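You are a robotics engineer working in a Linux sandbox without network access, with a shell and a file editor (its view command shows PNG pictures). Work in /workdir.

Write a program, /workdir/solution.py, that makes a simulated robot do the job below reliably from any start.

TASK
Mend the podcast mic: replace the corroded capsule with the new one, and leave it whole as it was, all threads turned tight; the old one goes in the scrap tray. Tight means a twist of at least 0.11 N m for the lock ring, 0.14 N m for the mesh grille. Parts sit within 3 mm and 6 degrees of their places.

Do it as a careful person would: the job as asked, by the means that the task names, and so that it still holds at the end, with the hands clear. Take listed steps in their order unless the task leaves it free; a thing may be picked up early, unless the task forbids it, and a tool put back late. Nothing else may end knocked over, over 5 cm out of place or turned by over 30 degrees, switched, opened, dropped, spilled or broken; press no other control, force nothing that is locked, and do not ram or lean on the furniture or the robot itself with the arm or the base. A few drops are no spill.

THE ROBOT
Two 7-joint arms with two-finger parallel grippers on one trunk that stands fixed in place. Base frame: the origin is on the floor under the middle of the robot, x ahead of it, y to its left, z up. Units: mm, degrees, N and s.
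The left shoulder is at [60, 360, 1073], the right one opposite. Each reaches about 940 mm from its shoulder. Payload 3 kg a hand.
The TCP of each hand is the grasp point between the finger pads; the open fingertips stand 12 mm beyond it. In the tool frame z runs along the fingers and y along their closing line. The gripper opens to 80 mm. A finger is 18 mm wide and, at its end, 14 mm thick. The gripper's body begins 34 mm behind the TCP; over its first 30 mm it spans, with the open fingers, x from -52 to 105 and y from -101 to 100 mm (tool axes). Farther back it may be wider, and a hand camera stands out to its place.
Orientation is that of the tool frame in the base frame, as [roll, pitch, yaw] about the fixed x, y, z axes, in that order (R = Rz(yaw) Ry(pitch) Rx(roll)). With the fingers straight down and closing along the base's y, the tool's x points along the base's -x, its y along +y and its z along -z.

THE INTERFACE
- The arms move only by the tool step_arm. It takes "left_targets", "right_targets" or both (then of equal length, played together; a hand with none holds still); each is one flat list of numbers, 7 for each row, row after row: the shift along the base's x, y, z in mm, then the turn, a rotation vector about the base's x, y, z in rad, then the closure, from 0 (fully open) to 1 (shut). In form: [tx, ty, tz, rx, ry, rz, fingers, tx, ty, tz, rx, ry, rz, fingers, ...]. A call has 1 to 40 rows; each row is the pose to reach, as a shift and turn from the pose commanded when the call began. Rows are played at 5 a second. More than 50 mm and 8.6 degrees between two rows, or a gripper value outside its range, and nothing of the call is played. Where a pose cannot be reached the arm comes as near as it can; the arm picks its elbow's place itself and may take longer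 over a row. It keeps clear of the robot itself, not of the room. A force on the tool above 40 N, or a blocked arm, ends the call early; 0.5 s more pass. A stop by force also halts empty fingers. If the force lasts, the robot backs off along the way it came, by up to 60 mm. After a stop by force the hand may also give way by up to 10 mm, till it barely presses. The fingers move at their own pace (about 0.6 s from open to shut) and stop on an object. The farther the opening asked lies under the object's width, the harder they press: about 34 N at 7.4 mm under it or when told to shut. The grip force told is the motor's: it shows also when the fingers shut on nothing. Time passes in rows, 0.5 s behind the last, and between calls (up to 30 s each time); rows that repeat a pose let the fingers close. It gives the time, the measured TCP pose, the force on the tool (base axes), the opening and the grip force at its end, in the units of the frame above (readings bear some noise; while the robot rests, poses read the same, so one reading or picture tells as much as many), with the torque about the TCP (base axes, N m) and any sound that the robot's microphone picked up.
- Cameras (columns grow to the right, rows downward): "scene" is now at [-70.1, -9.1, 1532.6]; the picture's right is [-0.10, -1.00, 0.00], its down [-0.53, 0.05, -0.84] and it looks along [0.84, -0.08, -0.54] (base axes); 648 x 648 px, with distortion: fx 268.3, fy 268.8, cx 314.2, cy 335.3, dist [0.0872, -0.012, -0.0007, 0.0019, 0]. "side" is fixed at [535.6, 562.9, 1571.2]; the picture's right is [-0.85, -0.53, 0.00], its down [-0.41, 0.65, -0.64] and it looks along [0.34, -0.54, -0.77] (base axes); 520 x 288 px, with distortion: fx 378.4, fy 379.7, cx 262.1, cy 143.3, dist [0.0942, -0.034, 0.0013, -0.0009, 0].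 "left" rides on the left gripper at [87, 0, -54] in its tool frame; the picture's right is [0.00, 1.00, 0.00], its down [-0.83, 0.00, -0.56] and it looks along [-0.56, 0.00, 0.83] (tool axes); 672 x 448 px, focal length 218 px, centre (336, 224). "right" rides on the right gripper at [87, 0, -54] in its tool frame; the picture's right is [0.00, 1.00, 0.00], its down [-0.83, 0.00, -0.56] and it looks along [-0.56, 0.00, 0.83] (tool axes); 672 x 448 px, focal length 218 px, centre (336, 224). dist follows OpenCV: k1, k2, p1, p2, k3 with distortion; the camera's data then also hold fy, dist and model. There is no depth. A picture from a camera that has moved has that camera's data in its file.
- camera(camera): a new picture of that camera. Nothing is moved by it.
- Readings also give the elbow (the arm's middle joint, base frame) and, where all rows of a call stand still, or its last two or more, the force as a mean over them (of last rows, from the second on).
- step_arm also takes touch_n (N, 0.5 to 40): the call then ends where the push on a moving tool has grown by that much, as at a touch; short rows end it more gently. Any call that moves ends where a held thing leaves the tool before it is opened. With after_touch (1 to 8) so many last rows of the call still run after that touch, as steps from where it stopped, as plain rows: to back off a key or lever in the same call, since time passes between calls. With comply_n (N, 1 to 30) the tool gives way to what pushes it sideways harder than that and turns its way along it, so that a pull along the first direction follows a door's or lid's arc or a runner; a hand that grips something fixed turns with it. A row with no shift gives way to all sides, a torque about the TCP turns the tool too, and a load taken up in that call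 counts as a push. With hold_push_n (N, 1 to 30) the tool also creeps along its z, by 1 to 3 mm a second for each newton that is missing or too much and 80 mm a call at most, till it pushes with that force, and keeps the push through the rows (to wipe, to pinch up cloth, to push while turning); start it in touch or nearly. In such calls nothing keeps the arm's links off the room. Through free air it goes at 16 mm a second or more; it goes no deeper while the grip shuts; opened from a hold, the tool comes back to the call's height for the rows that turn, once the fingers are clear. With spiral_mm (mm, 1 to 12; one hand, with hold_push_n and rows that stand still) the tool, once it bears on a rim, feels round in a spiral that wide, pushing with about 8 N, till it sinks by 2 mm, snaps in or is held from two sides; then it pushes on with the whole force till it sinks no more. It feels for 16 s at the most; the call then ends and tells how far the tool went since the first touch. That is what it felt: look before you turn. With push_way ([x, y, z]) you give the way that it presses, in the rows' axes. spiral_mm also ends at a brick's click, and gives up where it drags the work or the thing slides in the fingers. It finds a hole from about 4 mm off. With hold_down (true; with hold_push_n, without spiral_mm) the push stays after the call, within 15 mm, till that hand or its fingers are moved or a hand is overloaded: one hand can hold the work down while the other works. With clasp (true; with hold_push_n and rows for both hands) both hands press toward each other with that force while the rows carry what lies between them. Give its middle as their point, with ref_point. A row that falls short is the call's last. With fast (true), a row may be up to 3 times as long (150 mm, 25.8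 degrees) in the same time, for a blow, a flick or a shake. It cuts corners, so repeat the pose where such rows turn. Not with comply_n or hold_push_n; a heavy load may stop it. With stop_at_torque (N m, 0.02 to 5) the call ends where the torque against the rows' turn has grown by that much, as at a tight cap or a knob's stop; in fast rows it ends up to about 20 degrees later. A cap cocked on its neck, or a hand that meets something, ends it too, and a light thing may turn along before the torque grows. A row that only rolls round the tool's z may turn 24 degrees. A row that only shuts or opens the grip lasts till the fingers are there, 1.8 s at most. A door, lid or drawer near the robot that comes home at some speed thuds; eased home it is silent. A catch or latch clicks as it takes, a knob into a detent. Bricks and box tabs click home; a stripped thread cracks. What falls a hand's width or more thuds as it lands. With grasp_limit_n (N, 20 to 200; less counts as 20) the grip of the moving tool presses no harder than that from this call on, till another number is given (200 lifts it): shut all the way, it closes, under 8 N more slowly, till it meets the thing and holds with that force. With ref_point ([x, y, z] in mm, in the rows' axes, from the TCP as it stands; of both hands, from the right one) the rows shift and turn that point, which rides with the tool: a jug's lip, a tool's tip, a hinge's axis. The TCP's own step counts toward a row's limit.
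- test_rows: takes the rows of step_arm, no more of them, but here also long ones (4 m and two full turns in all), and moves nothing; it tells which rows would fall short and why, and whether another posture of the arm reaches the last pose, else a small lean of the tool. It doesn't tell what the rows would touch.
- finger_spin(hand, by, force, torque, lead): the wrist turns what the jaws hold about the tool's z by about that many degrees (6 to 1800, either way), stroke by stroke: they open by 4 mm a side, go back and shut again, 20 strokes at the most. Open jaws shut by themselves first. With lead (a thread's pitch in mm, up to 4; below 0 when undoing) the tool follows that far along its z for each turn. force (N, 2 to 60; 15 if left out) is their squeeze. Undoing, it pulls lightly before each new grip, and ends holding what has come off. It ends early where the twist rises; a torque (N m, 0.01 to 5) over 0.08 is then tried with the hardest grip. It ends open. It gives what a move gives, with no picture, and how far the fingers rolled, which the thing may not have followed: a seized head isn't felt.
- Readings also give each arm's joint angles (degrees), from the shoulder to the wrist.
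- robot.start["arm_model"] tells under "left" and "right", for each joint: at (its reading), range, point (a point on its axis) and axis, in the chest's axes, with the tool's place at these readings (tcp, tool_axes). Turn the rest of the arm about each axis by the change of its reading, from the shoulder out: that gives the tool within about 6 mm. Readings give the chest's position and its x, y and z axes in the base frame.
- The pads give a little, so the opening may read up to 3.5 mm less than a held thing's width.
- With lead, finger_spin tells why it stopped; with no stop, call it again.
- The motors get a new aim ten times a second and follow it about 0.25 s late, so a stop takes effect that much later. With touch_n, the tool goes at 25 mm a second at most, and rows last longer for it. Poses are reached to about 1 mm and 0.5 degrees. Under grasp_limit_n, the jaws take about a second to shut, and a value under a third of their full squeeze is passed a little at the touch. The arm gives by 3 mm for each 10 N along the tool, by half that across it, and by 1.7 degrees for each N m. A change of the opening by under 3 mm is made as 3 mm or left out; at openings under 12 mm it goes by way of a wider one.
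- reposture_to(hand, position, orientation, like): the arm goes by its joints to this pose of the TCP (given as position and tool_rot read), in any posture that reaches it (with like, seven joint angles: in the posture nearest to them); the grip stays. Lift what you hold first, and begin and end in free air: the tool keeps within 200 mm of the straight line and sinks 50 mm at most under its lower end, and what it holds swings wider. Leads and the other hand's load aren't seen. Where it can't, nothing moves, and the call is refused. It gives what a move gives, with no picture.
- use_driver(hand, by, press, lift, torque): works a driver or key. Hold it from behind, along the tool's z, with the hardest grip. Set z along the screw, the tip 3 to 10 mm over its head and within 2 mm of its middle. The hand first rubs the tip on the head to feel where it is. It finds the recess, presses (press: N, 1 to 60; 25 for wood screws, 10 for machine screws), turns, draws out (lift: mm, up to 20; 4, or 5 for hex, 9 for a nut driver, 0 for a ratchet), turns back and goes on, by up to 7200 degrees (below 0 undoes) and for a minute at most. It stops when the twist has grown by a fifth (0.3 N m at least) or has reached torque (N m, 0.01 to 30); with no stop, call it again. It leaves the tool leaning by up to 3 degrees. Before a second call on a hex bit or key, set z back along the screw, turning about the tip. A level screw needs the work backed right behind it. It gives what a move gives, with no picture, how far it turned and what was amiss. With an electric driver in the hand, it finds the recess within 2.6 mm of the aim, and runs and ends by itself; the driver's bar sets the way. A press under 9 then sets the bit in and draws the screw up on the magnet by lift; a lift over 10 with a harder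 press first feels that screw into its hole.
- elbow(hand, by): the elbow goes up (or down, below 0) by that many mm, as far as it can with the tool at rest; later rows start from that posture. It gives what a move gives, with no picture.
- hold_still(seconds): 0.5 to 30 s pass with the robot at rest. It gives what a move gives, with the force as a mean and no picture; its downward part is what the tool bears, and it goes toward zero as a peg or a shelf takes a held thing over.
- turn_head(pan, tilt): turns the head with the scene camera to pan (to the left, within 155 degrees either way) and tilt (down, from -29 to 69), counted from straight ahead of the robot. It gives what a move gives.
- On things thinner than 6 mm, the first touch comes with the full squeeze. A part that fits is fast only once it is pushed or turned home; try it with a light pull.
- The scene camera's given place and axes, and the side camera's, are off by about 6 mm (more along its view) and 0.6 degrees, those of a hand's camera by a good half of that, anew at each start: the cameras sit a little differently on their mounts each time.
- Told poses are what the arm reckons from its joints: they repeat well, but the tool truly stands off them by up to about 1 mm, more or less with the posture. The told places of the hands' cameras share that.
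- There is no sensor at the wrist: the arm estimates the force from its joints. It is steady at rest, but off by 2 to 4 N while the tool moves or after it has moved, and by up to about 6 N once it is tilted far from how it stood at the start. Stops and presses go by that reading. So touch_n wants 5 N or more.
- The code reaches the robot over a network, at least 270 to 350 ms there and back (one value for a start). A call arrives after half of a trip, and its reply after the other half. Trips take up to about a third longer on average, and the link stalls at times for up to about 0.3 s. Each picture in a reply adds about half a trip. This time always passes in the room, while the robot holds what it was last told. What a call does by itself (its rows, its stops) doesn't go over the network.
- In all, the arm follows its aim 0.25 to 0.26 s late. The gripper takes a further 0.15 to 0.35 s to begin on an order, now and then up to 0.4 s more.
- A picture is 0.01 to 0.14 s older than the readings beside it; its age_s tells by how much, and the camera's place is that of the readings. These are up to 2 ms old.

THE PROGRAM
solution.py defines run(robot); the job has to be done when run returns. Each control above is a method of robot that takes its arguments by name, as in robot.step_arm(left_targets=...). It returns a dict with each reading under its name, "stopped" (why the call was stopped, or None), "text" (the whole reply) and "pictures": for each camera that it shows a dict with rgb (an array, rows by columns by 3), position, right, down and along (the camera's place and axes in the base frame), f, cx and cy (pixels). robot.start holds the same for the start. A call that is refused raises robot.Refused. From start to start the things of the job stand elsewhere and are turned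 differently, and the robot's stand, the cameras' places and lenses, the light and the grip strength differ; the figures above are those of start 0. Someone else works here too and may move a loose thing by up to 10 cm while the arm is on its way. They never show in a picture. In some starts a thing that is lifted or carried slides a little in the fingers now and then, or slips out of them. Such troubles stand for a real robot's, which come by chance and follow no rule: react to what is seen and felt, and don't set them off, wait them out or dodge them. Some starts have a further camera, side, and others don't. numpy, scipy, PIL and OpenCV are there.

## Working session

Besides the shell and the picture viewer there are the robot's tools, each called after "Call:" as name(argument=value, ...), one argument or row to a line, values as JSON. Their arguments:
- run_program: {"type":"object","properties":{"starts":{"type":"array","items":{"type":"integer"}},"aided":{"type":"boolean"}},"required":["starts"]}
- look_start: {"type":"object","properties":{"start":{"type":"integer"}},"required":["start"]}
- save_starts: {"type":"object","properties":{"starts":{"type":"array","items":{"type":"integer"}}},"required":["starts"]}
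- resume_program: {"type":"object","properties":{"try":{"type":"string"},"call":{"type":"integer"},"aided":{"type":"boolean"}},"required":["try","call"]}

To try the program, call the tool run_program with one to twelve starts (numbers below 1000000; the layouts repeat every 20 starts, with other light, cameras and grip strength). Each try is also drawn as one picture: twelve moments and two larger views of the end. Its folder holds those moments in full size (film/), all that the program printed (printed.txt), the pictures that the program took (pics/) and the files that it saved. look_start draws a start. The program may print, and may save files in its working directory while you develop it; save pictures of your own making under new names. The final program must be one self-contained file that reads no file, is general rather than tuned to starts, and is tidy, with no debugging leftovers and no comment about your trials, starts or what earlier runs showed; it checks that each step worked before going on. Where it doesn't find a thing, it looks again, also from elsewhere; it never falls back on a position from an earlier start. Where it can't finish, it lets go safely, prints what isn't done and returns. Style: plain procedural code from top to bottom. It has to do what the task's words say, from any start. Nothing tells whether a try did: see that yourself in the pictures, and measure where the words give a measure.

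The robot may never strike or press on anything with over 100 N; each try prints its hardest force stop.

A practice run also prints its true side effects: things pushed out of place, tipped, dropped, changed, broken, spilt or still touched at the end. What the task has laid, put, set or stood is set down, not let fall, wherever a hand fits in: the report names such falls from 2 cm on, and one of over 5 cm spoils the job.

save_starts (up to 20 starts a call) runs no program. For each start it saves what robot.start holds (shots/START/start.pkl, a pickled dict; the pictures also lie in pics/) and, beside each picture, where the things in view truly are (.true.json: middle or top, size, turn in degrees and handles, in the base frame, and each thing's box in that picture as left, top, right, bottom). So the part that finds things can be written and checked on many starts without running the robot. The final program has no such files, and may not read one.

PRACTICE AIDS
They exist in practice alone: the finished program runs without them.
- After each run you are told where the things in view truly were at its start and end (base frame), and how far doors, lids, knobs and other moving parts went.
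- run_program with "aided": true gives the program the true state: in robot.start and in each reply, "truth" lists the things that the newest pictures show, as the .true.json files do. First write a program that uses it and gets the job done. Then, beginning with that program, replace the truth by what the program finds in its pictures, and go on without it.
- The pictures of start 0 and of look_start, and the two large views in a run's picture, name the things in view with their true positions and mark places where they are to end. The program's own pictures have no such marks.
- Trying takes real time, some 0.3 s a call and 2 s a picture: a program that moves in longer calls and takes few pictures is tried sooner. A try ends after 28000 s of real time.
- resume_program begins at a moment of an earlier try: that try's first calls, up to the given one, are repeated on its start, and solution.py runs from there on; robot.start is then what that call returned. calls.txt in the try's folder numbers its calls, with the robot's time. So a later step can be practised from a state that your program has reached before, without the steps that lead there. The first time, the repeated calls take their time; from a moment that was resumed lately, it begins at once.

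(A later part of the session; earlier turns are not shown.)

View /workdir/pics/m_side.png

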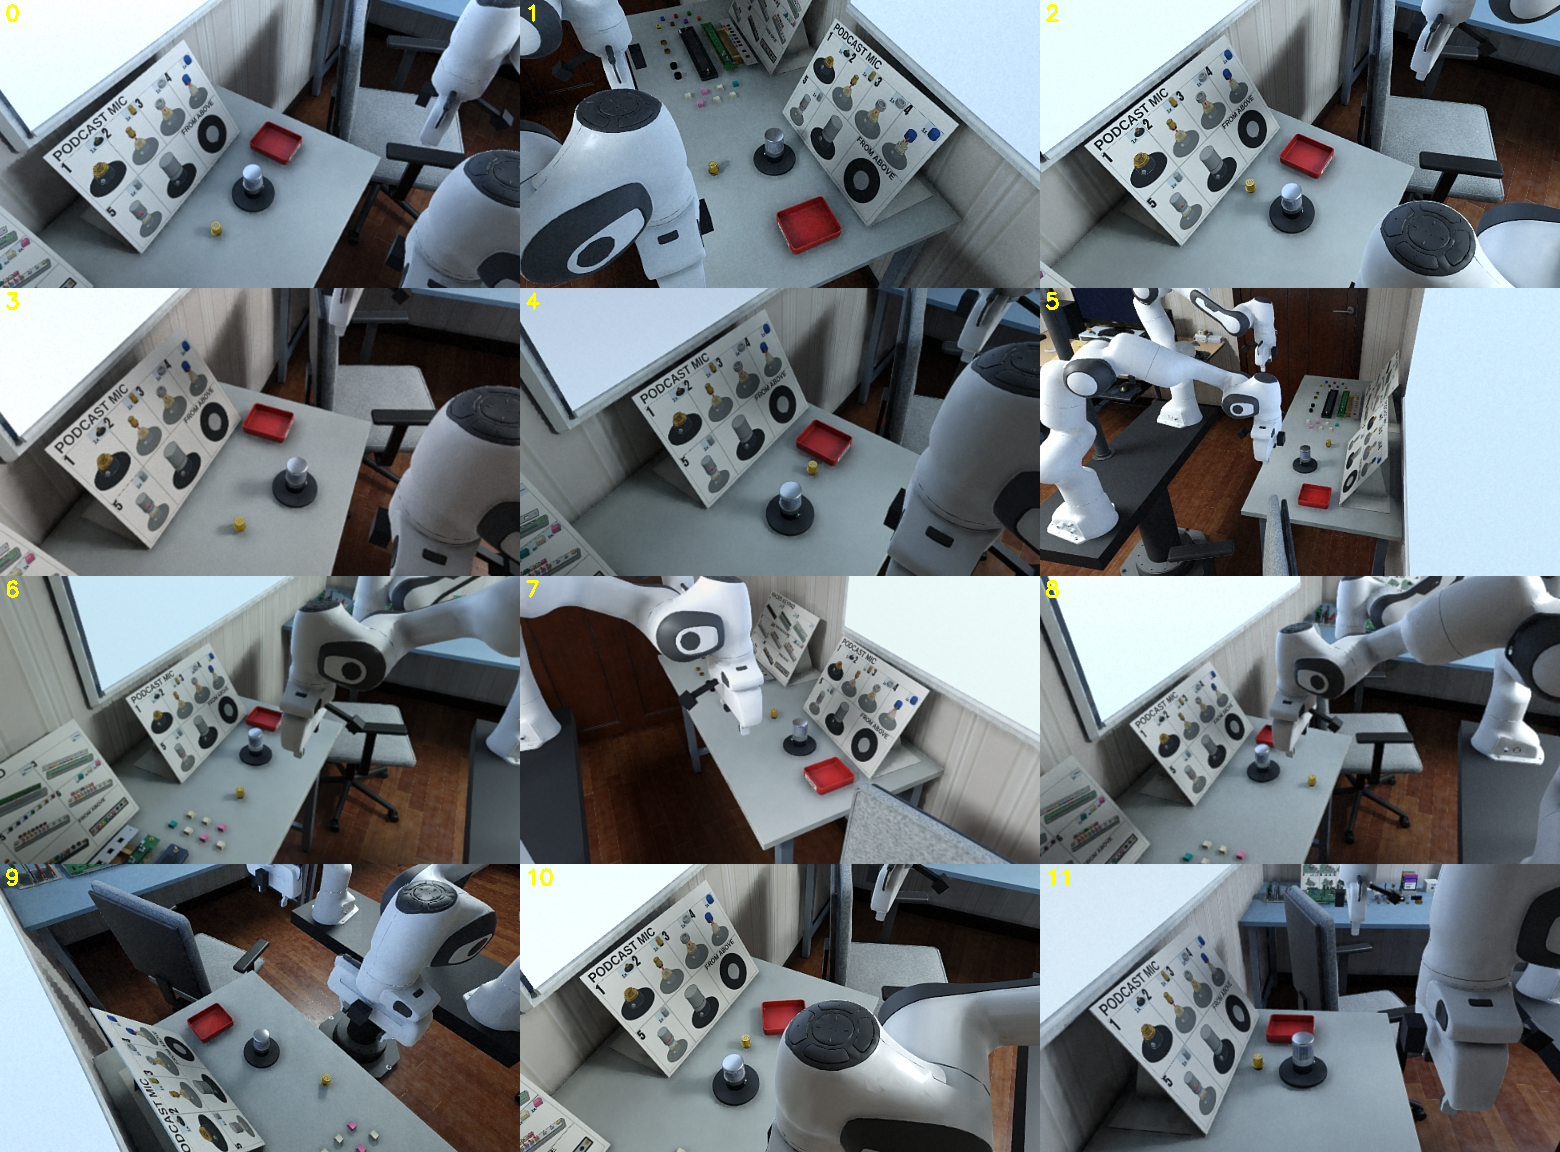

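View /workdir/pics/m_left.png

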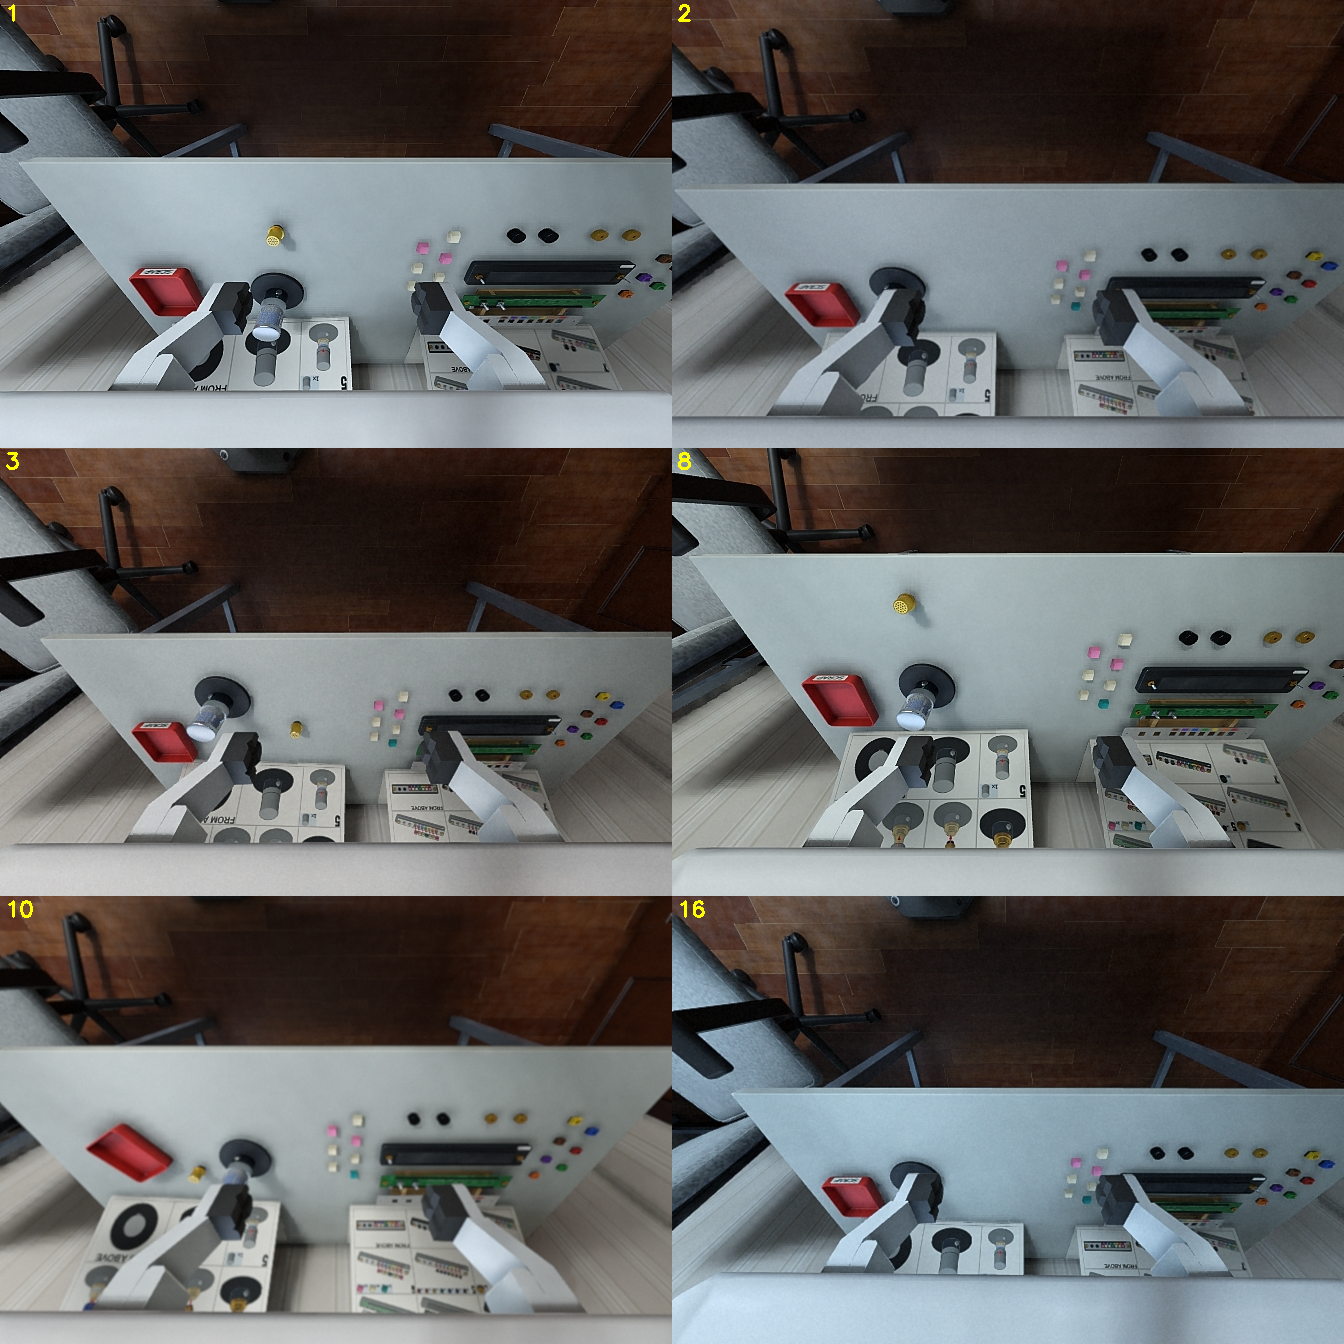

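```bash
cd /workdir; cat > lib.py <<'E'
import numpy as np
from scipy.spatial.transform import Rotation as Rot

DOWN = Rot.from_euler('xyz', [180, 0, 180], degrees=True)
S = {}

def note(r):
    S['r'] = r
    return r

def pose(hand):
    r = S['r']
    return np.array(r[hand + '_position'], float), Rot.from_euler('xyz', r[hand + '_tool_rot'], degrees=True)

def init(robot):
    S['robot'] = robot
    note(robot.start)
    for h in ('left', 'right'):
        S[h] = list(pose(h)) + [0.0]

def tool(yaw=0, pitch=0):
    """Fingers down, turned by yaw, tipped forward by pitch."""
    return Rot.from_euler('z', yaw, degrees=True) * Rot.from_euler('y', -pitch, degrees=True) * DOWN

def go(hand, p=None, R=None, grip=None, step=40.0, turn=7.5, hold=0, **kw):
    p0, R0 = pose(hand)
    p = p0 if p is None else np.array(p, float)
    R = R0 if R is None else R
    if grip is not None:
        S[hand][2] = grip
    g = S[hand][2]
    d = p - p0
    w = (R * R0.inv()).as_rotvec()
    n = int(max(1, np.ceil(np.linalg.norm(d) / step), np.ceil(np.degrees(np.linalg.norm(w)) / turn)))
    rows = []
    for i in list(range(1, n + 1)) + [n] * hold:
        rows += list(d * i / n) + list(w * i / n) + [g]
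    r = note(S['robot'].step_arm(**{hand + '_targets': [float(v) for v in rows]}, **kw))
    return r
E
cat > mk.sh <<'E'
#!/bin/bash
cat lib.py $1 > solution.py
E
chmod +x mk.sh
cat > e1.py <<'E'

def run(robot):
    init(robot)
    T = {t['name']: t for t in robot.start['truth']}
    print(T)
    m = np.array(T['podcast mic']['centre']); c = np.array(T['new capsule']['centre'])
    r = go('left', [m[0]-60, m[1], 1000], tool(0, 30)); print(r['text']); print(r.keys(), r['pictures'].keys())
    r = go('left', [m[0]+20, m[1], 960], tool(0, 30)); print(r['text'])
    r = go('left', [m[0]+20, m[1]+80, 960], tool(0, 30)); print(r['text'])
    r = go('left', [m[0]+20, m[1]-80, 960], tool(0, 30)); print(r['text'])
    r = go('left', [m[0], m[1], 900], tool(0, 0)); print(r['text'])
    r = go('left', [m[0], m[1], 860], tool(0, 0)); print(r['text'])
    r = go('left', [c[0], c[1], 860], tool(0, 0)); print(r['text'])
    r = go('left', [c[0], c[1], 790], tool(0, 0)); print(r['text'])
    r = robot.camera(camera='left'); print(r['text'], r.keys())
E
./mk.sh e1.py
```

```text
(no output)
```

Call:
run_program(
  starts=[0],
  aided=true,
)

```text
start 0: the program ran to its end; ended at 16 s after 9 calls; force stops 0; side effects: none; picture: runs/002_start0/film.png
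truly, at the start (base frame, mm): podcast mic middle [829.0, 137.0, 768.0], turned -48.0 degrees; new capsule middle [844.0, 271.0, 757.0], turned 54.0 degrees; pop liner middle [829.0, 137.0, 816.0], turned -48.0 degrees; mesh grille middle [829.0, 137.0, 808.0], turned -48.0 degrees; pod scrap top [860.0, -30.0, 744.0], turned -90.0 degrees; scrap tray middle [860.0, -30.0, 754.0], turned -90.0 degrees; pink keycap middle [750.0, 462.0, 746.0], turned -90.0 degrees; cream keycap middle [725.0, 510.0, 746.0], turned -90.0 degrees
truly, at the end (base frame, mm): podcast mic middle [829.0, 137.0, 768.0], turned -48.0 degrees; new capsule middle [844.0, 271.0, 757.0], turned 54.0 degrees; pop liner middle [829.0, 137.0, 816.0], turned -48.0 degrees; lock ring middle [829.0, 137.0, 795.0], turned -48.0 degrees; mesh grille middle [829.0, 137.0, 808.0], turned -48.0 degrees; pod scrap top [860.0, -30.0, 744.0], turned -90.0 degrees; cream keycap middle [850.0, 462.0, 746.0], turned -90.0 degrees; cream keycap middle [800.0, 462.0, 746.0], turned -90.0 degrees; pink keycap middle [750.0, 462.0, 746.0], turned -90.0 degrees; microphone leaflet middle [1061.0, 196.0, 873.0], turned -88.0 degrees; cream keycap middle [825.0, 510.0, 746.0], turned -90.0 degrees; teal keycap middle [875.0, 510.0, 746.0], turned -90.0 degrees; pink keycap middle [775.0, 510.0, 746.0], turned -90.0 degrees; cream keycap middle [725.0, 510.0, 746.0], turned -90.0 degrees; scrap tray middle [860.0, -30.0, 754.0], turned -90.0 degrees; keypad board middle [885.0, 715.0, 766.0], turned -90.0 degrees
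[0.0, 1.0, -0.0001], [0.0, 0.0001, 1.0]]
head pan, tilt: [-5.5, 32.5]
time_s: 12.2
left_position: [829.9, 136.7, 859.9]
left_tool_rot: [-179.7, -0.2, 179.9]
left_ft_force: [-1.5, -1.5, 0.1]
left_moment: [0.19, -0.3, 0.06]
left_finger_gap: 80.0
left_grasp_force: 0.0
left_joint angles: [11.7, 68.8, 10.7, 40.4, -10.2, 71.6, 18.8]
left_elbow: [373.9, 279.0, 1112.0]
right_position: [514.8, -74.5, 988.2]
right_tool_rot: [-180.0, -0.1, -180.0]
right_ft_force: [-1.0, -1.1, 0.8]
right_moment: [0.11, -0.06, -0.07]
right_finger_gap: 80.0
right_grasp_force: 0.1
right_joint angles: [27.3, 4.0, 4.8, 126.7, -0.3, 49.5, 32.3]
right_elbow: [148.8, -306.0, 1383.0]
left joints allow a turn about the tool's z of: [230.0, -100.0]
chest position: [-0.1, 0.2, 1073.0]
chest axes: [[1.0, 0.0, 0.0001], [0.0, 1.0, 0.0], [-0.0001, 0.0, 1.0]]
head pan, tilt: [-5.5, 32.5]
time_s: 13.8
left_position: [843.4, 270.9, 860.6]
left_tool_rot: [179.9, -0.1, -179.7]
left_ft_force: [-0.7, -1.8, -0.4]
left_moment: [0.2, -0.06, 0.07]
left_finger_gap: 80.0
left_grasp_force: 0.1
left_joint angles: [1.5, 62.0, 9.6, 52.7, -9.4, 66.1, 10.1]
left_elbow: [377.0, 337.9, 1149.9]
right_position: [514.7, -74.4, 988.1]
right_tool_rot: [-180.0, -0.1, -180.0]
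right_ft_force: [-0.1, -1.4, 0.4]
right_moment: [0.16, -0.01, -0.02]
right_finger_gap: 80.0
right_grasp_force: 0.0
right_joint angles: [27.3, 4.0, 4.9, 126.6, -0.3, 49.5, 32.3]
right_elbow: [148.8, -306.0, 1383.0]
left joints allow a turn about the tool's z of: [230.0, -120.0]
chest position: [-0.1, -0.0, 1073.0]
chest axes: [[1.0, 0.0, 0.0001], [0.0, 1.0, 0.0002], [-0.0001, -0.0002, 1.0]]
head pan, tilt: [-5.5, 32.5]
time_s: 15.1
left_position: [844.7, 270.4, 791.5]
left_tool_rot: [179.8, 0.2, 179.8]
left_ft_force: [-0.2, -0.9, 0.3]
left_moment: [-0.07, -0.06, -0.08]
left_finger_gap: 80.0
left_grasp_force: 0.1
left_joint angles: [2.1, 69.5, 8.9, 49.3, -9.7, 61.7, 9.6]
left_elbow: [384.2, 335.0, 1107.9]
right_position: [514.5, -74.5, 988.2]
right_tool_rot: [-180.0, -0.1, -180.0]
right_ft_force: [0.3, -0.8, 0.8]
right_moment: [0.09, 0.03, -0.02]
right_finger_gap: 80.0
right_grasp_force: 0.0
right_joint angles: [27.3, 4.0, 4.9, 126.7, -0.3, 49.4, 32.3]
right_elbow: [148.8, -306.0, 1383.0]
left joints allow a turn about the tool's z of: [230.0, -120.0]
chest position: [-0.3, 0.1, 1073.0]
chest axes: [[1.0, 0.0, 0.0003], [0.0, 1.0, 0.0001], [-0.0003, -0.0001, 1.0]]
head pan, tilt: [-5.5, 32.5]
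taken dict_keys(['stopped', 'text', 'taken', 'truth', 'pictures'])
```

```bash
cd /workdir; ls -R runs/002_start0; cat runs/002_start0/calls.txt; head -c 6000 runs/002_start0/printed.txt
```

```text
runs/002_start0:
calls.txt
film
film.png
pics
printed.txt
solution.py

runs/002_start0/film:
00_0s.png
01_0s.png
02_6s.png
03_6s.png
04_6s.png
05_6s.png
06_12s.png
07_12s.png
08_12s.png
09_12s.png
10_16s.png
11_16s.png

runs/002_start0/pics:
000_left.json
000_left.png
000_right.json
000_right.png
000_scene.json
000_scene.png
000_side.json
000_side.png
011_left.json
011_left.png
1 2.5 s step_arm
2 4.2 s step_arm
3 6.1 s step_arm
4 8.6 s step_arm
5 11.0 s step_arm
6 12.2 s step_arm
7 13.8 s step_arm
8 15.1 s step_arm
9 15.4 s camera
{'podcast mic': {'name': 'podcast mic', 'centre': [829.0, 137.0, 768.0], 'size': [110.0, 110.0, 56.0], 'yaw': -48.0, 'tilt': 0, 'foot_top_z': [740.0, 796.0]}, 'new capsule': {'name': 'new capsule', 'centre': [844.0, 271.0, 757.0], 'size': [27.0, 27.0, 34.0], 'yaw': 54.0, 'tilt': 0, 'foot_top_z': [740.0, 774.0]}, 'pop liner': {'name': 'pop liner', 'centre': [829.0, 137.0, 816.0], 'size': [37.0, 37.0, 28.0], 'yaw': -48.0, 'tilt': 0, 'foot_top_z': [802.0, 830.0]}, 'mesh grille': {'name': 'mesh grille', 'centre': [829.0, 137.0, 808.0], 'size': [48.0, 48.0, 60.0], 'yaw': -48.0, 'tilt': 0, 'foot_top_z': [778.0, 838.0]}, 'pod scrap': {'name': 'pod scrap', 'top': [860.0, -30.0, 744.0], 'size': [94.0, 114.0], 'yaw': -90.0}, 'scrap tray': {'name': 'scrap tray', 'centre': [860.0, -30.0, 754.0], 'size': [100.0, 120.0, 28.0], 'yaw': -90.0, 'tilt': 0, 'foot_top_z': [740.0, 768.0]}, 'pink keycap': {'name': 'pink keycap', 'centre': [750.0, 462.0, 746.0], 'size': [18.0, 18.0, 12.0], 'yaw': -90.0, 'tilt': 0, 'foot_top_z': [740.0, 752.0]}, 'cream keycap': {'name': 'cream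 keycap', 'centre': [725.0, 510.0, 746.0], 'size': [18.0, 18.0, 12.0], 'yaw': -90.0, 'tilt': 0, 'foot_top_z': [740.0, 752.0]}}
time_s: 2.5
left_position: [769.4, 136.5, 1000.3]
left_tool_rot: [-180.0, 29.8, -180.0]
left_ft_force: [-2.1, 1.4, 1.2]
left_moment: [-0.12, 0.05, -0.07]
left_finger_gap: 80.0
left_grasp_force: 0.2
left_joint angles: [13.1, 27.4, 5.0, 100.6, -25.5, 25.5, 37.5]
left_elbow: [271.0, 303.9, 1316.1]
right_position: [514.7, -74.5, 988.1]
right_tool_rot: [-180.0, -0.1, -180.0]
right_ft_force: [-1.5, -0.4, 0.7]
right_moment: [-0.01, -0.17, -0.04]
right_finger_gap: 80.0
right_grasp_force: 0.1
right_joint angles: [27.3, 4.0, 4.8, 126.7, -0.3, 49.4, 32.3]
right_elbow: [148.8, -306.0, 1383.0]
left joints allow a turn about the tool's z of: [260.0, -130.0]
chest position: [-0.1, 0.1, 1073.0]
chest axes: [[1.0, 0.0, 0.0001], [0.0, 1.0, 0.0001], [-0.0001, -0.0001, 1.0]]
head pan, tilt: [-5.5, 32.5]
dict_keys(['stopped', 'text', 'time_s', 'left_position', 'left_tool_rot', 'left_ft_force', 'left_moment', 'left_finger_gap', 'left_grasp_force', 'left_joint angles', 'left_elbow', 'right_position', 'right_tool_rot', 'right_ft_force', 'right_moment', 'right_finger_gap', 'right_grasp_force', 'right_joint angles', 'right_elbow', "left joints allow a turn about the tool's z of", 'chest position', 'chest axes', 'head pan, tilt', 'truth', 'pictures']) dict_keys([])
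time_s: 4.2
left_position: [848.8, 138.5, 959.7]
left_tool_rot: [-180.0, 30.2, -179.9]
left_ft_force: [-2.3, 0.5, 1.1]
left_moment: [-0.03, -0.13, 0.04]
left_finger_gap: 80.0
left_grasp_force: 0.1
left_joint angles: [12.1, 44.0, 5.2, 79.5, -23.2, 29.2, 32.7]
left_elbow: [331.0, 294.0, 1243.1]
right_position: [515.0, -74.5, 988.0]
right_tool_rot: [-180.0, -0.1, -180.0]
right_ft_force: [-0.7, -0.5, 0.5]
right_moment: [0.03, -0.07, -0.07]
right_finger_gap: 80.0
right_grasp_force: 0.1
right_joint angles: [27.3, 4.0, 4.8, 126.7, -0.3, 49.4, 32.3]
right_elbow: [148.8, -306.0, 1383.0]
left joints allow a turn about the tool's z of: [260.0, -120.0]
chest position: [0.1, 0.2, 1073.0]
chest axes: [[1.0, 0.0, -0.0001], [0.0, 1.0, -0.0001], [0.0001, 0.0001, 1.0]]
head pan, tilt: [-5.5, 32.5]
time_s: 6.1
left_position: [849.4, 215.3, 959.9]
left_tool_rot: [-179.9, 30.2, -179.9]
left_ft_force: [-0.9, 1.6, 1.2]
left_moment: [-0.08, 0.02, -0.13]
left_finger_gap: 80.0
left_grasp_force: 0.0
left_joint angles: [4.9, 40.6, 6.7, 86.0, -21.2, 25.0, 25.9]
left_elbow: [326.1, 327.9, 1260.0]
right_position: [514.9, -74.4, 988.1]
right_tool_rot: [-180.0, -0.1, -180.0]
right_ft_force: [-0.8, -0.1, 0.6]
right_moment: [0.0, -0.07, -0.07]
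right_finger_gap: 80.0
right_grasp_force: 0.0
right_joint angles: [27.3, 4.0, 4.8, 126.6, -0.3, 49.5, 32.3]
right_elbow: [148.8, -306.0, 1383.0]
left joints allow a turn about the tool's z of: [250.0, -130.0]
chest position: [0.0, 0.3, 1073.0]
chest axes: [[1.0, 0.0, 0.0], [0.0, 1.0, -0.0001], [0.0, 0.0001, 1.0]]
head pan, tilt: [-5.5, 32.5]
time_s: 8.6
left_position: [848.8, 59.3, 959.6]
left_tool_rot: [180.0, 29.9, 179.9]
left_ft_force: [-1.4, -0.2, 1.5]
left_moment: [0.13, -0.06, 0.01]
left_finger_gap: 80.0
left_grasp_force: 0.0
left_joint angles: [19.4, 49.9, 3.6, 68.5, -22.8, 35.4, 36.6]
left_elbow: [336.0, 257.0, 1214.0]
right_position: [514.9, -74.5, 988.2]
right_tool_rot: [-180.0, -0.1, -180.0]
right_ft_force: [-0.8, -1.0, 0.8]
right_moment: [0.12, -0.08, -0.11]
right_finger_gap: 80.0
right_grasp_force: 0.1
right_joint angles: [27.3, 4.0, 4.8, 126.6, -0.3, 49.5, 32.3]
right_elbow: [148.8, -306.0, 1383.0]
left joints allow a turn about the tool's z of: [260.0, -100.0]
chest position: [0.0, 0.1, 1073.0]
chest axes: [[1.0, 0.0, 0.0], [0.0, 1.0, 0.0001], [0.0, -0.0001, 1.0]]
head pan, tilt: [-5.5, 32.5]
time_s: 11.0
left_position: [828.3, 135.5, 900.2]
left_tool_rot: [179.8, 0.1, 179.9]
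left_ft_force: [0.3, 0.0, -1.0]
left_moment: [-0.02, 0.05, -0.03]
left_finger_gap: 80.0
left_grasp_force: 0.1
left_joint angles: [11.8, 64.9, 10.9, 41.6, -10.5, 74.2, 19.3]
left_elbow: [370.8, 278.8, 1134.0]
right_position: [514.8, -74.5, 988.1]
right_tool_rot: [-180.0, -0.1, -180.0]
right_ft_force: [-0.3, -1.1, 0.8]
right_moment: [0.13, -0.03, -0.04]
right_finger_gap: 80.0
right_grasp_force: 0.0
right_joint angles: [27.3, 4.0, 4.8, 126.7, -0.3, 49.5, 32.3]
right_elbow: [148.8, -306.0, 1383.0]
left joints allow a turn about the tool's z of: [230.0, -100.0]
chest position: [0.0, 0.3, 1073.0]
chest axes: [[1.0, 0.0, 0.0], [0.0, 1.0, -0.0001], [0.0, 0.0001, 1.0]]
head pan, tilt: [-5.5, 32.5]
time_s: 12.2
left_position: [829.9, 136.7, 859.9]
left_tool_rot: [-179.7, -0.2, 179.9]
left_ft_force: [-1.5, -1.5, 0.1]
left_moment: [0.19, -0.3, 0.06]
left_finger_gap: 80.0
left_grasp_force: 0.0
left_joint angles: [11.7, 68.8, 10.7, 40.4, -10.2, 71.6, 18.8]
left_elbow: [373.9, 279.0, 1112.0]
right_position: [514.8, -74.5, 988.2]
right_tool_rot: [-180.0, -0.1, -180.0]
right_ft_force: [-1.0, -1.1, 0.8]
righ
```

View /workdir/runs/002_start0/film.png

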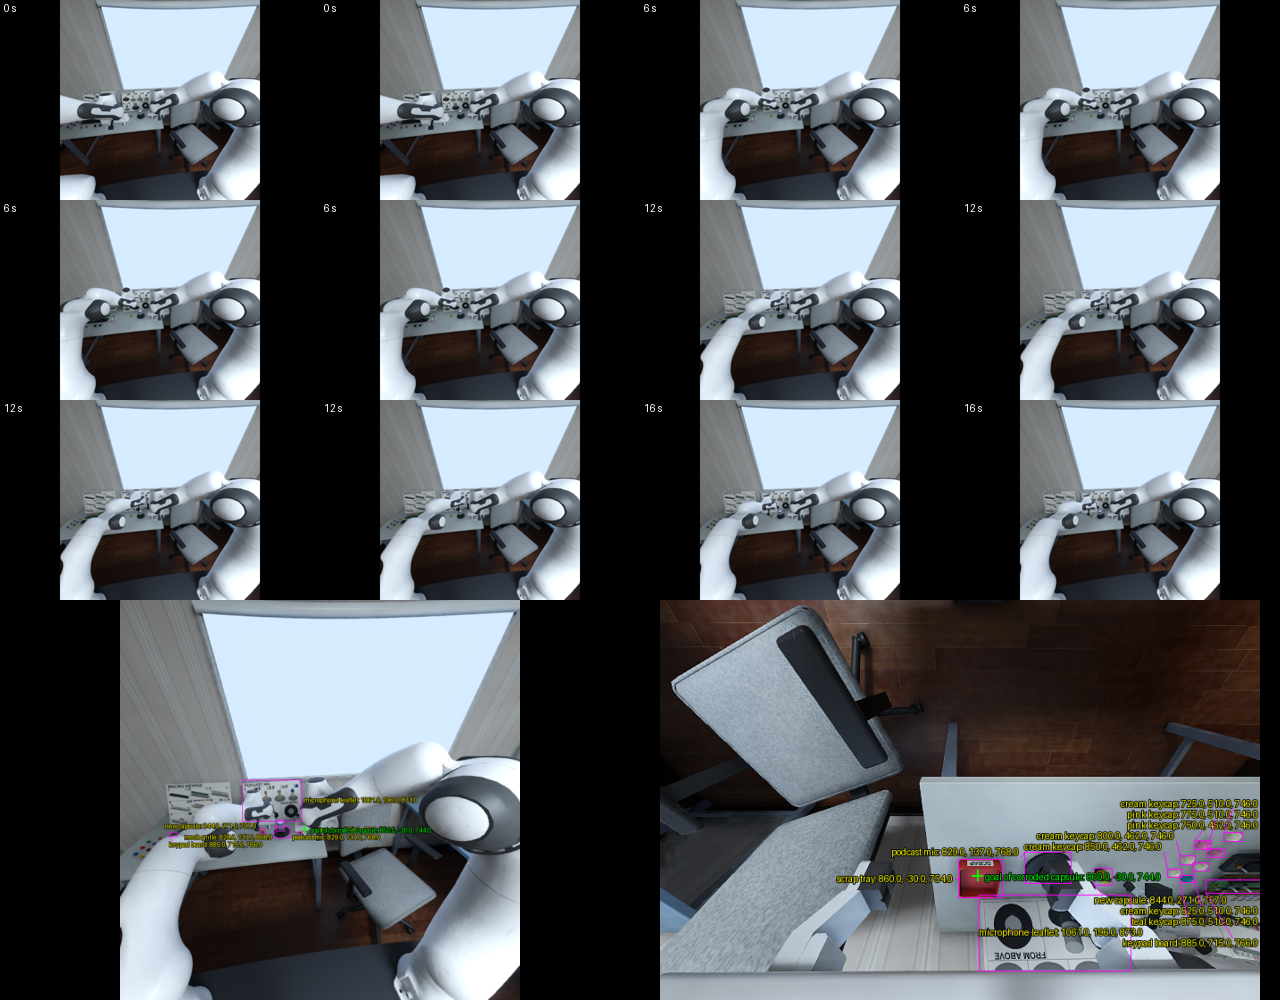

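```bash
cd /workdir; cat > e1.py <<'E'

def run(robot):
    init(robot)
    T = {t['name']: t for t in robot.start['truth']}
    m = np.array(T['podcast mic']['centre']); c = np.array(T['new capsule']['centre'])
    def snap():
        r = robot.camera(camera='left'); print(r['taken'], [t for t in r['truth'] if 'key' not in t['name']])
    r = go('left', [m[0]+20, m[1]+60, 1000], tool(0, 30)); snap()
    r = go('left', [m[0]+110, m[1]+130, 980], tool(0, 25)); snap()
    r = go('left', [m[0]+110, m[1]-10, 980], tool(0, 25)); snap()
    r = go('left', [m[0], m[1], 900], tool(0, 0)); snap()
    r = go('left', [m[0], m[1], 830], tool(0, 0)); snap()
    r = go('left', [m[0], m[1], 900], tool(0, 0))
    r = go('left', [c[0], c[1], 900], tool(0, 0))
    r = go('left', [c[0], c[1], 790], tool(0, 0)); snap()
    r = go('left', [c[0], c[1], 765], tool(0, 0)); snap()
    r = go('left', [c[0], c[1], 765], tool(-60, 0)); snap()
    r = go('left', [c[0], c[1], 765], tool(60, 0)); snap()
    r = go('left', [c[0], c[1], 900], tool(0, 0))
E
./mk.sh e1.py
```

```text
(no output)
```

Call:
run_program(
  starts=[0],
  aided=true,
)

```text
start 0: the program ran to its end; ended at 28 s after 21 calls; force stops 1, the hardest at 40 N; side effects: none; picture: runs/003_start0/film.png
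truly, at the start (base frame, mm): podcast mic middle [829.0, 137.0, 768.0], turned -48.0 degrees; new capsule middle [844.0, 271.0, 757.0], turned 54.0 degrees; pop liner middle [829.0, 137.0, 816.0], turned -48.0 degrees; mesh grille middle [829.0, 137.0, 808.0], turned -48.0 degrees; pod scrap top [860.0, -30.0, 744.0], turned -90.0 degrees; scrap tray middle [860.0, -30.0, 754.0], turned -90.0 degrees; pink keycap middle [750.0, 462.0, 746.0], turned -90.0 degrees; cream keycap middle [725.0, 510.0, 746.0], turned -90.0 degrees
truly, at the end (base frame, mm): podcast mic middle [829.0, 137.0, 768.0], turned -48.0 degrees; new capsule middle [844.0, 271.0, 757.0], turned 54.0 degrees; pop liner middle [829.0, 136.0, 816.0], turned -48.0 degrees; mesh grille middle [829.0, 137.0, 808.0], turned -47.0 degrees; pod scrap top [860.0, -30.0, 744.0], turned -90.0 degrees; cream keycap middle [850.0, 462.0, 746.0], turned -90.0 degrees; cream keycap middle [800.0, 462.0, 746.0], turned -90.0 degrees; pink keycap middle [750.0, 462.0, 746.0], turned -90.0 degrees; microphone leaflet middle [1061.0, 196.0, 873.0], turned -88.0 degrees; cream keycap middle [825.0, 510.0, 746.0], turned -90.0 degrees; teal keycap middle [875.0, 510.0, 746.0], turned -90.0 degrees; pink keycap middle [775.0, 510.0, 746.0], turned -90.0 degrees; cream keycap middle [725.0, 510.0, 746.0], turned -90.0 degrees; scrap tray middle [860.0, -30.0, 754.0], turned -90.0 degrees; black knob middle [720.0, 615.0, 748.0], turned -90.0 degrees; black knob middle [720.0, 670.0, 748.0], turned -90.0 degrees
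ilt': 0, 'foot_top_z': [740.0, 756.0]}]
 [{'name': 'podcast mic', 'centre': [829.0, 137.0, 768.0], 'size': [110.0, 110.0, 56.0], 'yaw': -48.0, 'tilt': 0, 'foot_top_z': [740.0, 796.0]}, {'name': 'new capsule', 'centre': [844.0, 271.0, 757.0], 'size': [27.0, 27.0, 34.0], 'yaw': 54.0, 'tilt': 0, 'foot_top_z': [740.0, 774.0]}, {'name': 'pop liner', 'centre': [829.0, 136.0, 816.0], 'size': [37.0, 37.0, 28.0], 'yaw': -48.0, 'tilt': 0, 'foot_top_z': [802.0, 830.0]}, {'name': 'mesh grille', 'centre': [829.0, 137.0, 808.0], 'size': [48.0, 48.0, 60.0], 'yaw': -47.0, 'tilt': 0, 'foot_top_z': [778.0, 838.0]}, {'name': 'pod scrap', 'top': [860.0, -30.0, 744.0], 'size': [94.0, 114.0], 'yaw': -90.0}, {'name': 'microphone leaflet', 'centre': [1061.0, 196.0, 873.0], 'size': [420.0, 193.0, 265.0], 'yaw': -88.0, 'tilt': 0, 'foot_top_z': [740.0, 1005.0]}, {'name': 'scrap tray', 'centre': [860.0, -30.0, 754.0], 'size': [100.0, 120.0, 28.0], 'yaw': -90.0, 'tilt': 0, 'foot_top_z': [740.0, 768.0]}, {'name': 'black knob', 'centre': [720.0, 615.0, 748.0], 'size': [22.0, 22.0, 16.0], 'yaw': -90.0, 'tilt': 0, 'foot_top_z': [740.0, 756.0]}, {'name': 'black knob', 'centre': [720.0, 670.0, 748.0], 'size': [22.0, 22.0, 16.0], 'yaw': -90.0, 'tilt': 0, 'foot_top_z': [740.0, 756.0]}]
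 [{'name': 'podcast mic', 'centre': [829.0, 137.0, 768.0], 'size': [110.0, 110.0, 56.0], 'yaw': -48.0, 'tilt': 0, 'foot_top_z': [740.0, 796.0]}, {'name': 'new capsule', 'centre': [844.0, 271.0, 757.0], 'size': [27.0, 27.0, 34.0], 'yaw': 54.0, 'tilt': 0, 'foot_top_z': [740.0, 774.0]}, {'name': 'pop liner', 'centre': [829.0, 136.0, 816.0], 'size': [37.0, 37.0, 28.0], 'yaw': -48.0, 'tilt': 0, 'foot_top_z': [802.0, 830.0]}, {'name': 'mesh grille', 'centre': [829.0, 137.0, 808.0], 'size': [48.0, 48.0, 60.0], 'yaw': -47.0, 'tilt': 0, 'foot_top_z': [778.0, 838.0]}, {'name': 'pod scrap', 'top': [860.0, -30.0, 744.0], 'size': [94.0, 114.0], 'yaw': -90.0}, {'name': 'microphone leaflet', 'centre': [1061.0, 196.0, 873.0], 'size': [420.0, 193.0, 265.0], 'yaw': -88.0, 'tilt': 0, 'foot_top_z': [740.0, 1005.0]}, {'name': 'scrap tray', 'centre': [860.0, -30.0, 754.0], 'size': [100.0, 120.0, 28.0], 'yaw': -90.0, 'tilt': 0, 'foot_top_z': [740.0, 768.0]}, {'name': 'black knob', 'centre': [720.0, 615.0, 748.0], 'size': [22.0, 22.0, 16.0], 'yaw': -90.0, 'tilt': 0, 'foot_top_z': [740.0, 756.0]}, {'name': 'black knob', 'centre': [720.0, 670.0, 748.0], 'size': [22.0, 22.0, 16.0], 'yaw': -90.0, 'tilt': 0, 'foot_top_z': [740.0, 756.0]}]
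```

```bash
cd /workdir; cat runs/003_start0/calls.txt; ls runs/003_start0/pics; cat > v.py <<'E'
import sys, cv2, numpy as np, glob
# usage: v.py out cols scale crop(x0,y0,x1,y1|-) files...
out, cols, sc, crop = sys.argv[1], int(sys.argv[2]), float(sys.argv[3]), sys.argv[4]
ims=[]
for f in sys.argv[5:]:
    im=cv2.imread(f)
    if crop!='-':
        x0,y0,x1,y1=map(int,crop.split(',')); im=im[y0:y1,x0:x1]
    if 'left' in f or 'right' in f: im=im[::-1,::-1]
    im=cv2.resize(im,None,fx=sc,fy=sc,interpolation=cv2.INTER_CUBIC if sc>=1 else cv2.INTER_AREA)
    p=f.split('/')
    cv2.putText(im,(p[1][:14]+' ' if len(p)>2 else '')+p[-1][:-4],(4,14),0,0.45,(0,0,255),1)
    ims.append(im)
H=max(i.shape[0] for i in ims);W=max(i.shape[1] for i in ims)
rows=(len(ims)+cols-1)//cols
M=np.zeros((H*rows,W*cols,3),np.uint8)
for k,im in enumerate(ims):
    M[k//cols*H:k//cols*H+im.shape[0],k%cols*W:k%cols*W+im.shape[1]]=im
cv2.imwrite(out,M)
E
F=($(ls runs/003_start0/pics/*left.png)); python3 v.py pics/a.png 2 1.3 - ${F[@]:1:4}; python3 v.py pics/b.png 2 1.2 - ${F[@]:5:5}
```

```text
1 2.9 s step_arm
2 3.2 s camera
3 5.1 s step_arm
4 5.4 s camera
5 6.8 s step_arm
6 7.1 s camera
7 9.1 s step_arm
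8 9.5 s camera
9 11.0 s step_arm
10 11.3 s camera
11 12.9 s step_arm
12 14.5 s step_arm
13 15.7 s step_arm
14 16.1 s camera
15 17.7 s step_arm
16 18.1 s camera
17 21.1 s step_arm
18 21.4 s camera
19 25.6 s step_arm
20 25.9 s camera
21 27.5 s step_arm
000_left.json
000_left.png
000_right.json
000_right.png
000_scene.json
000_scene.png
000_side.json
000_side.png
002_left.json
002_left.png
005_left.json
005_left.png
007_left.json
007_left.png
009_left.json
009_left.png
012_left.json
012_left.png
016_left.json
016_left.png
019_left.json
019_left.png
021_left.json
021_left.png
024_left.json
024_left.png
```

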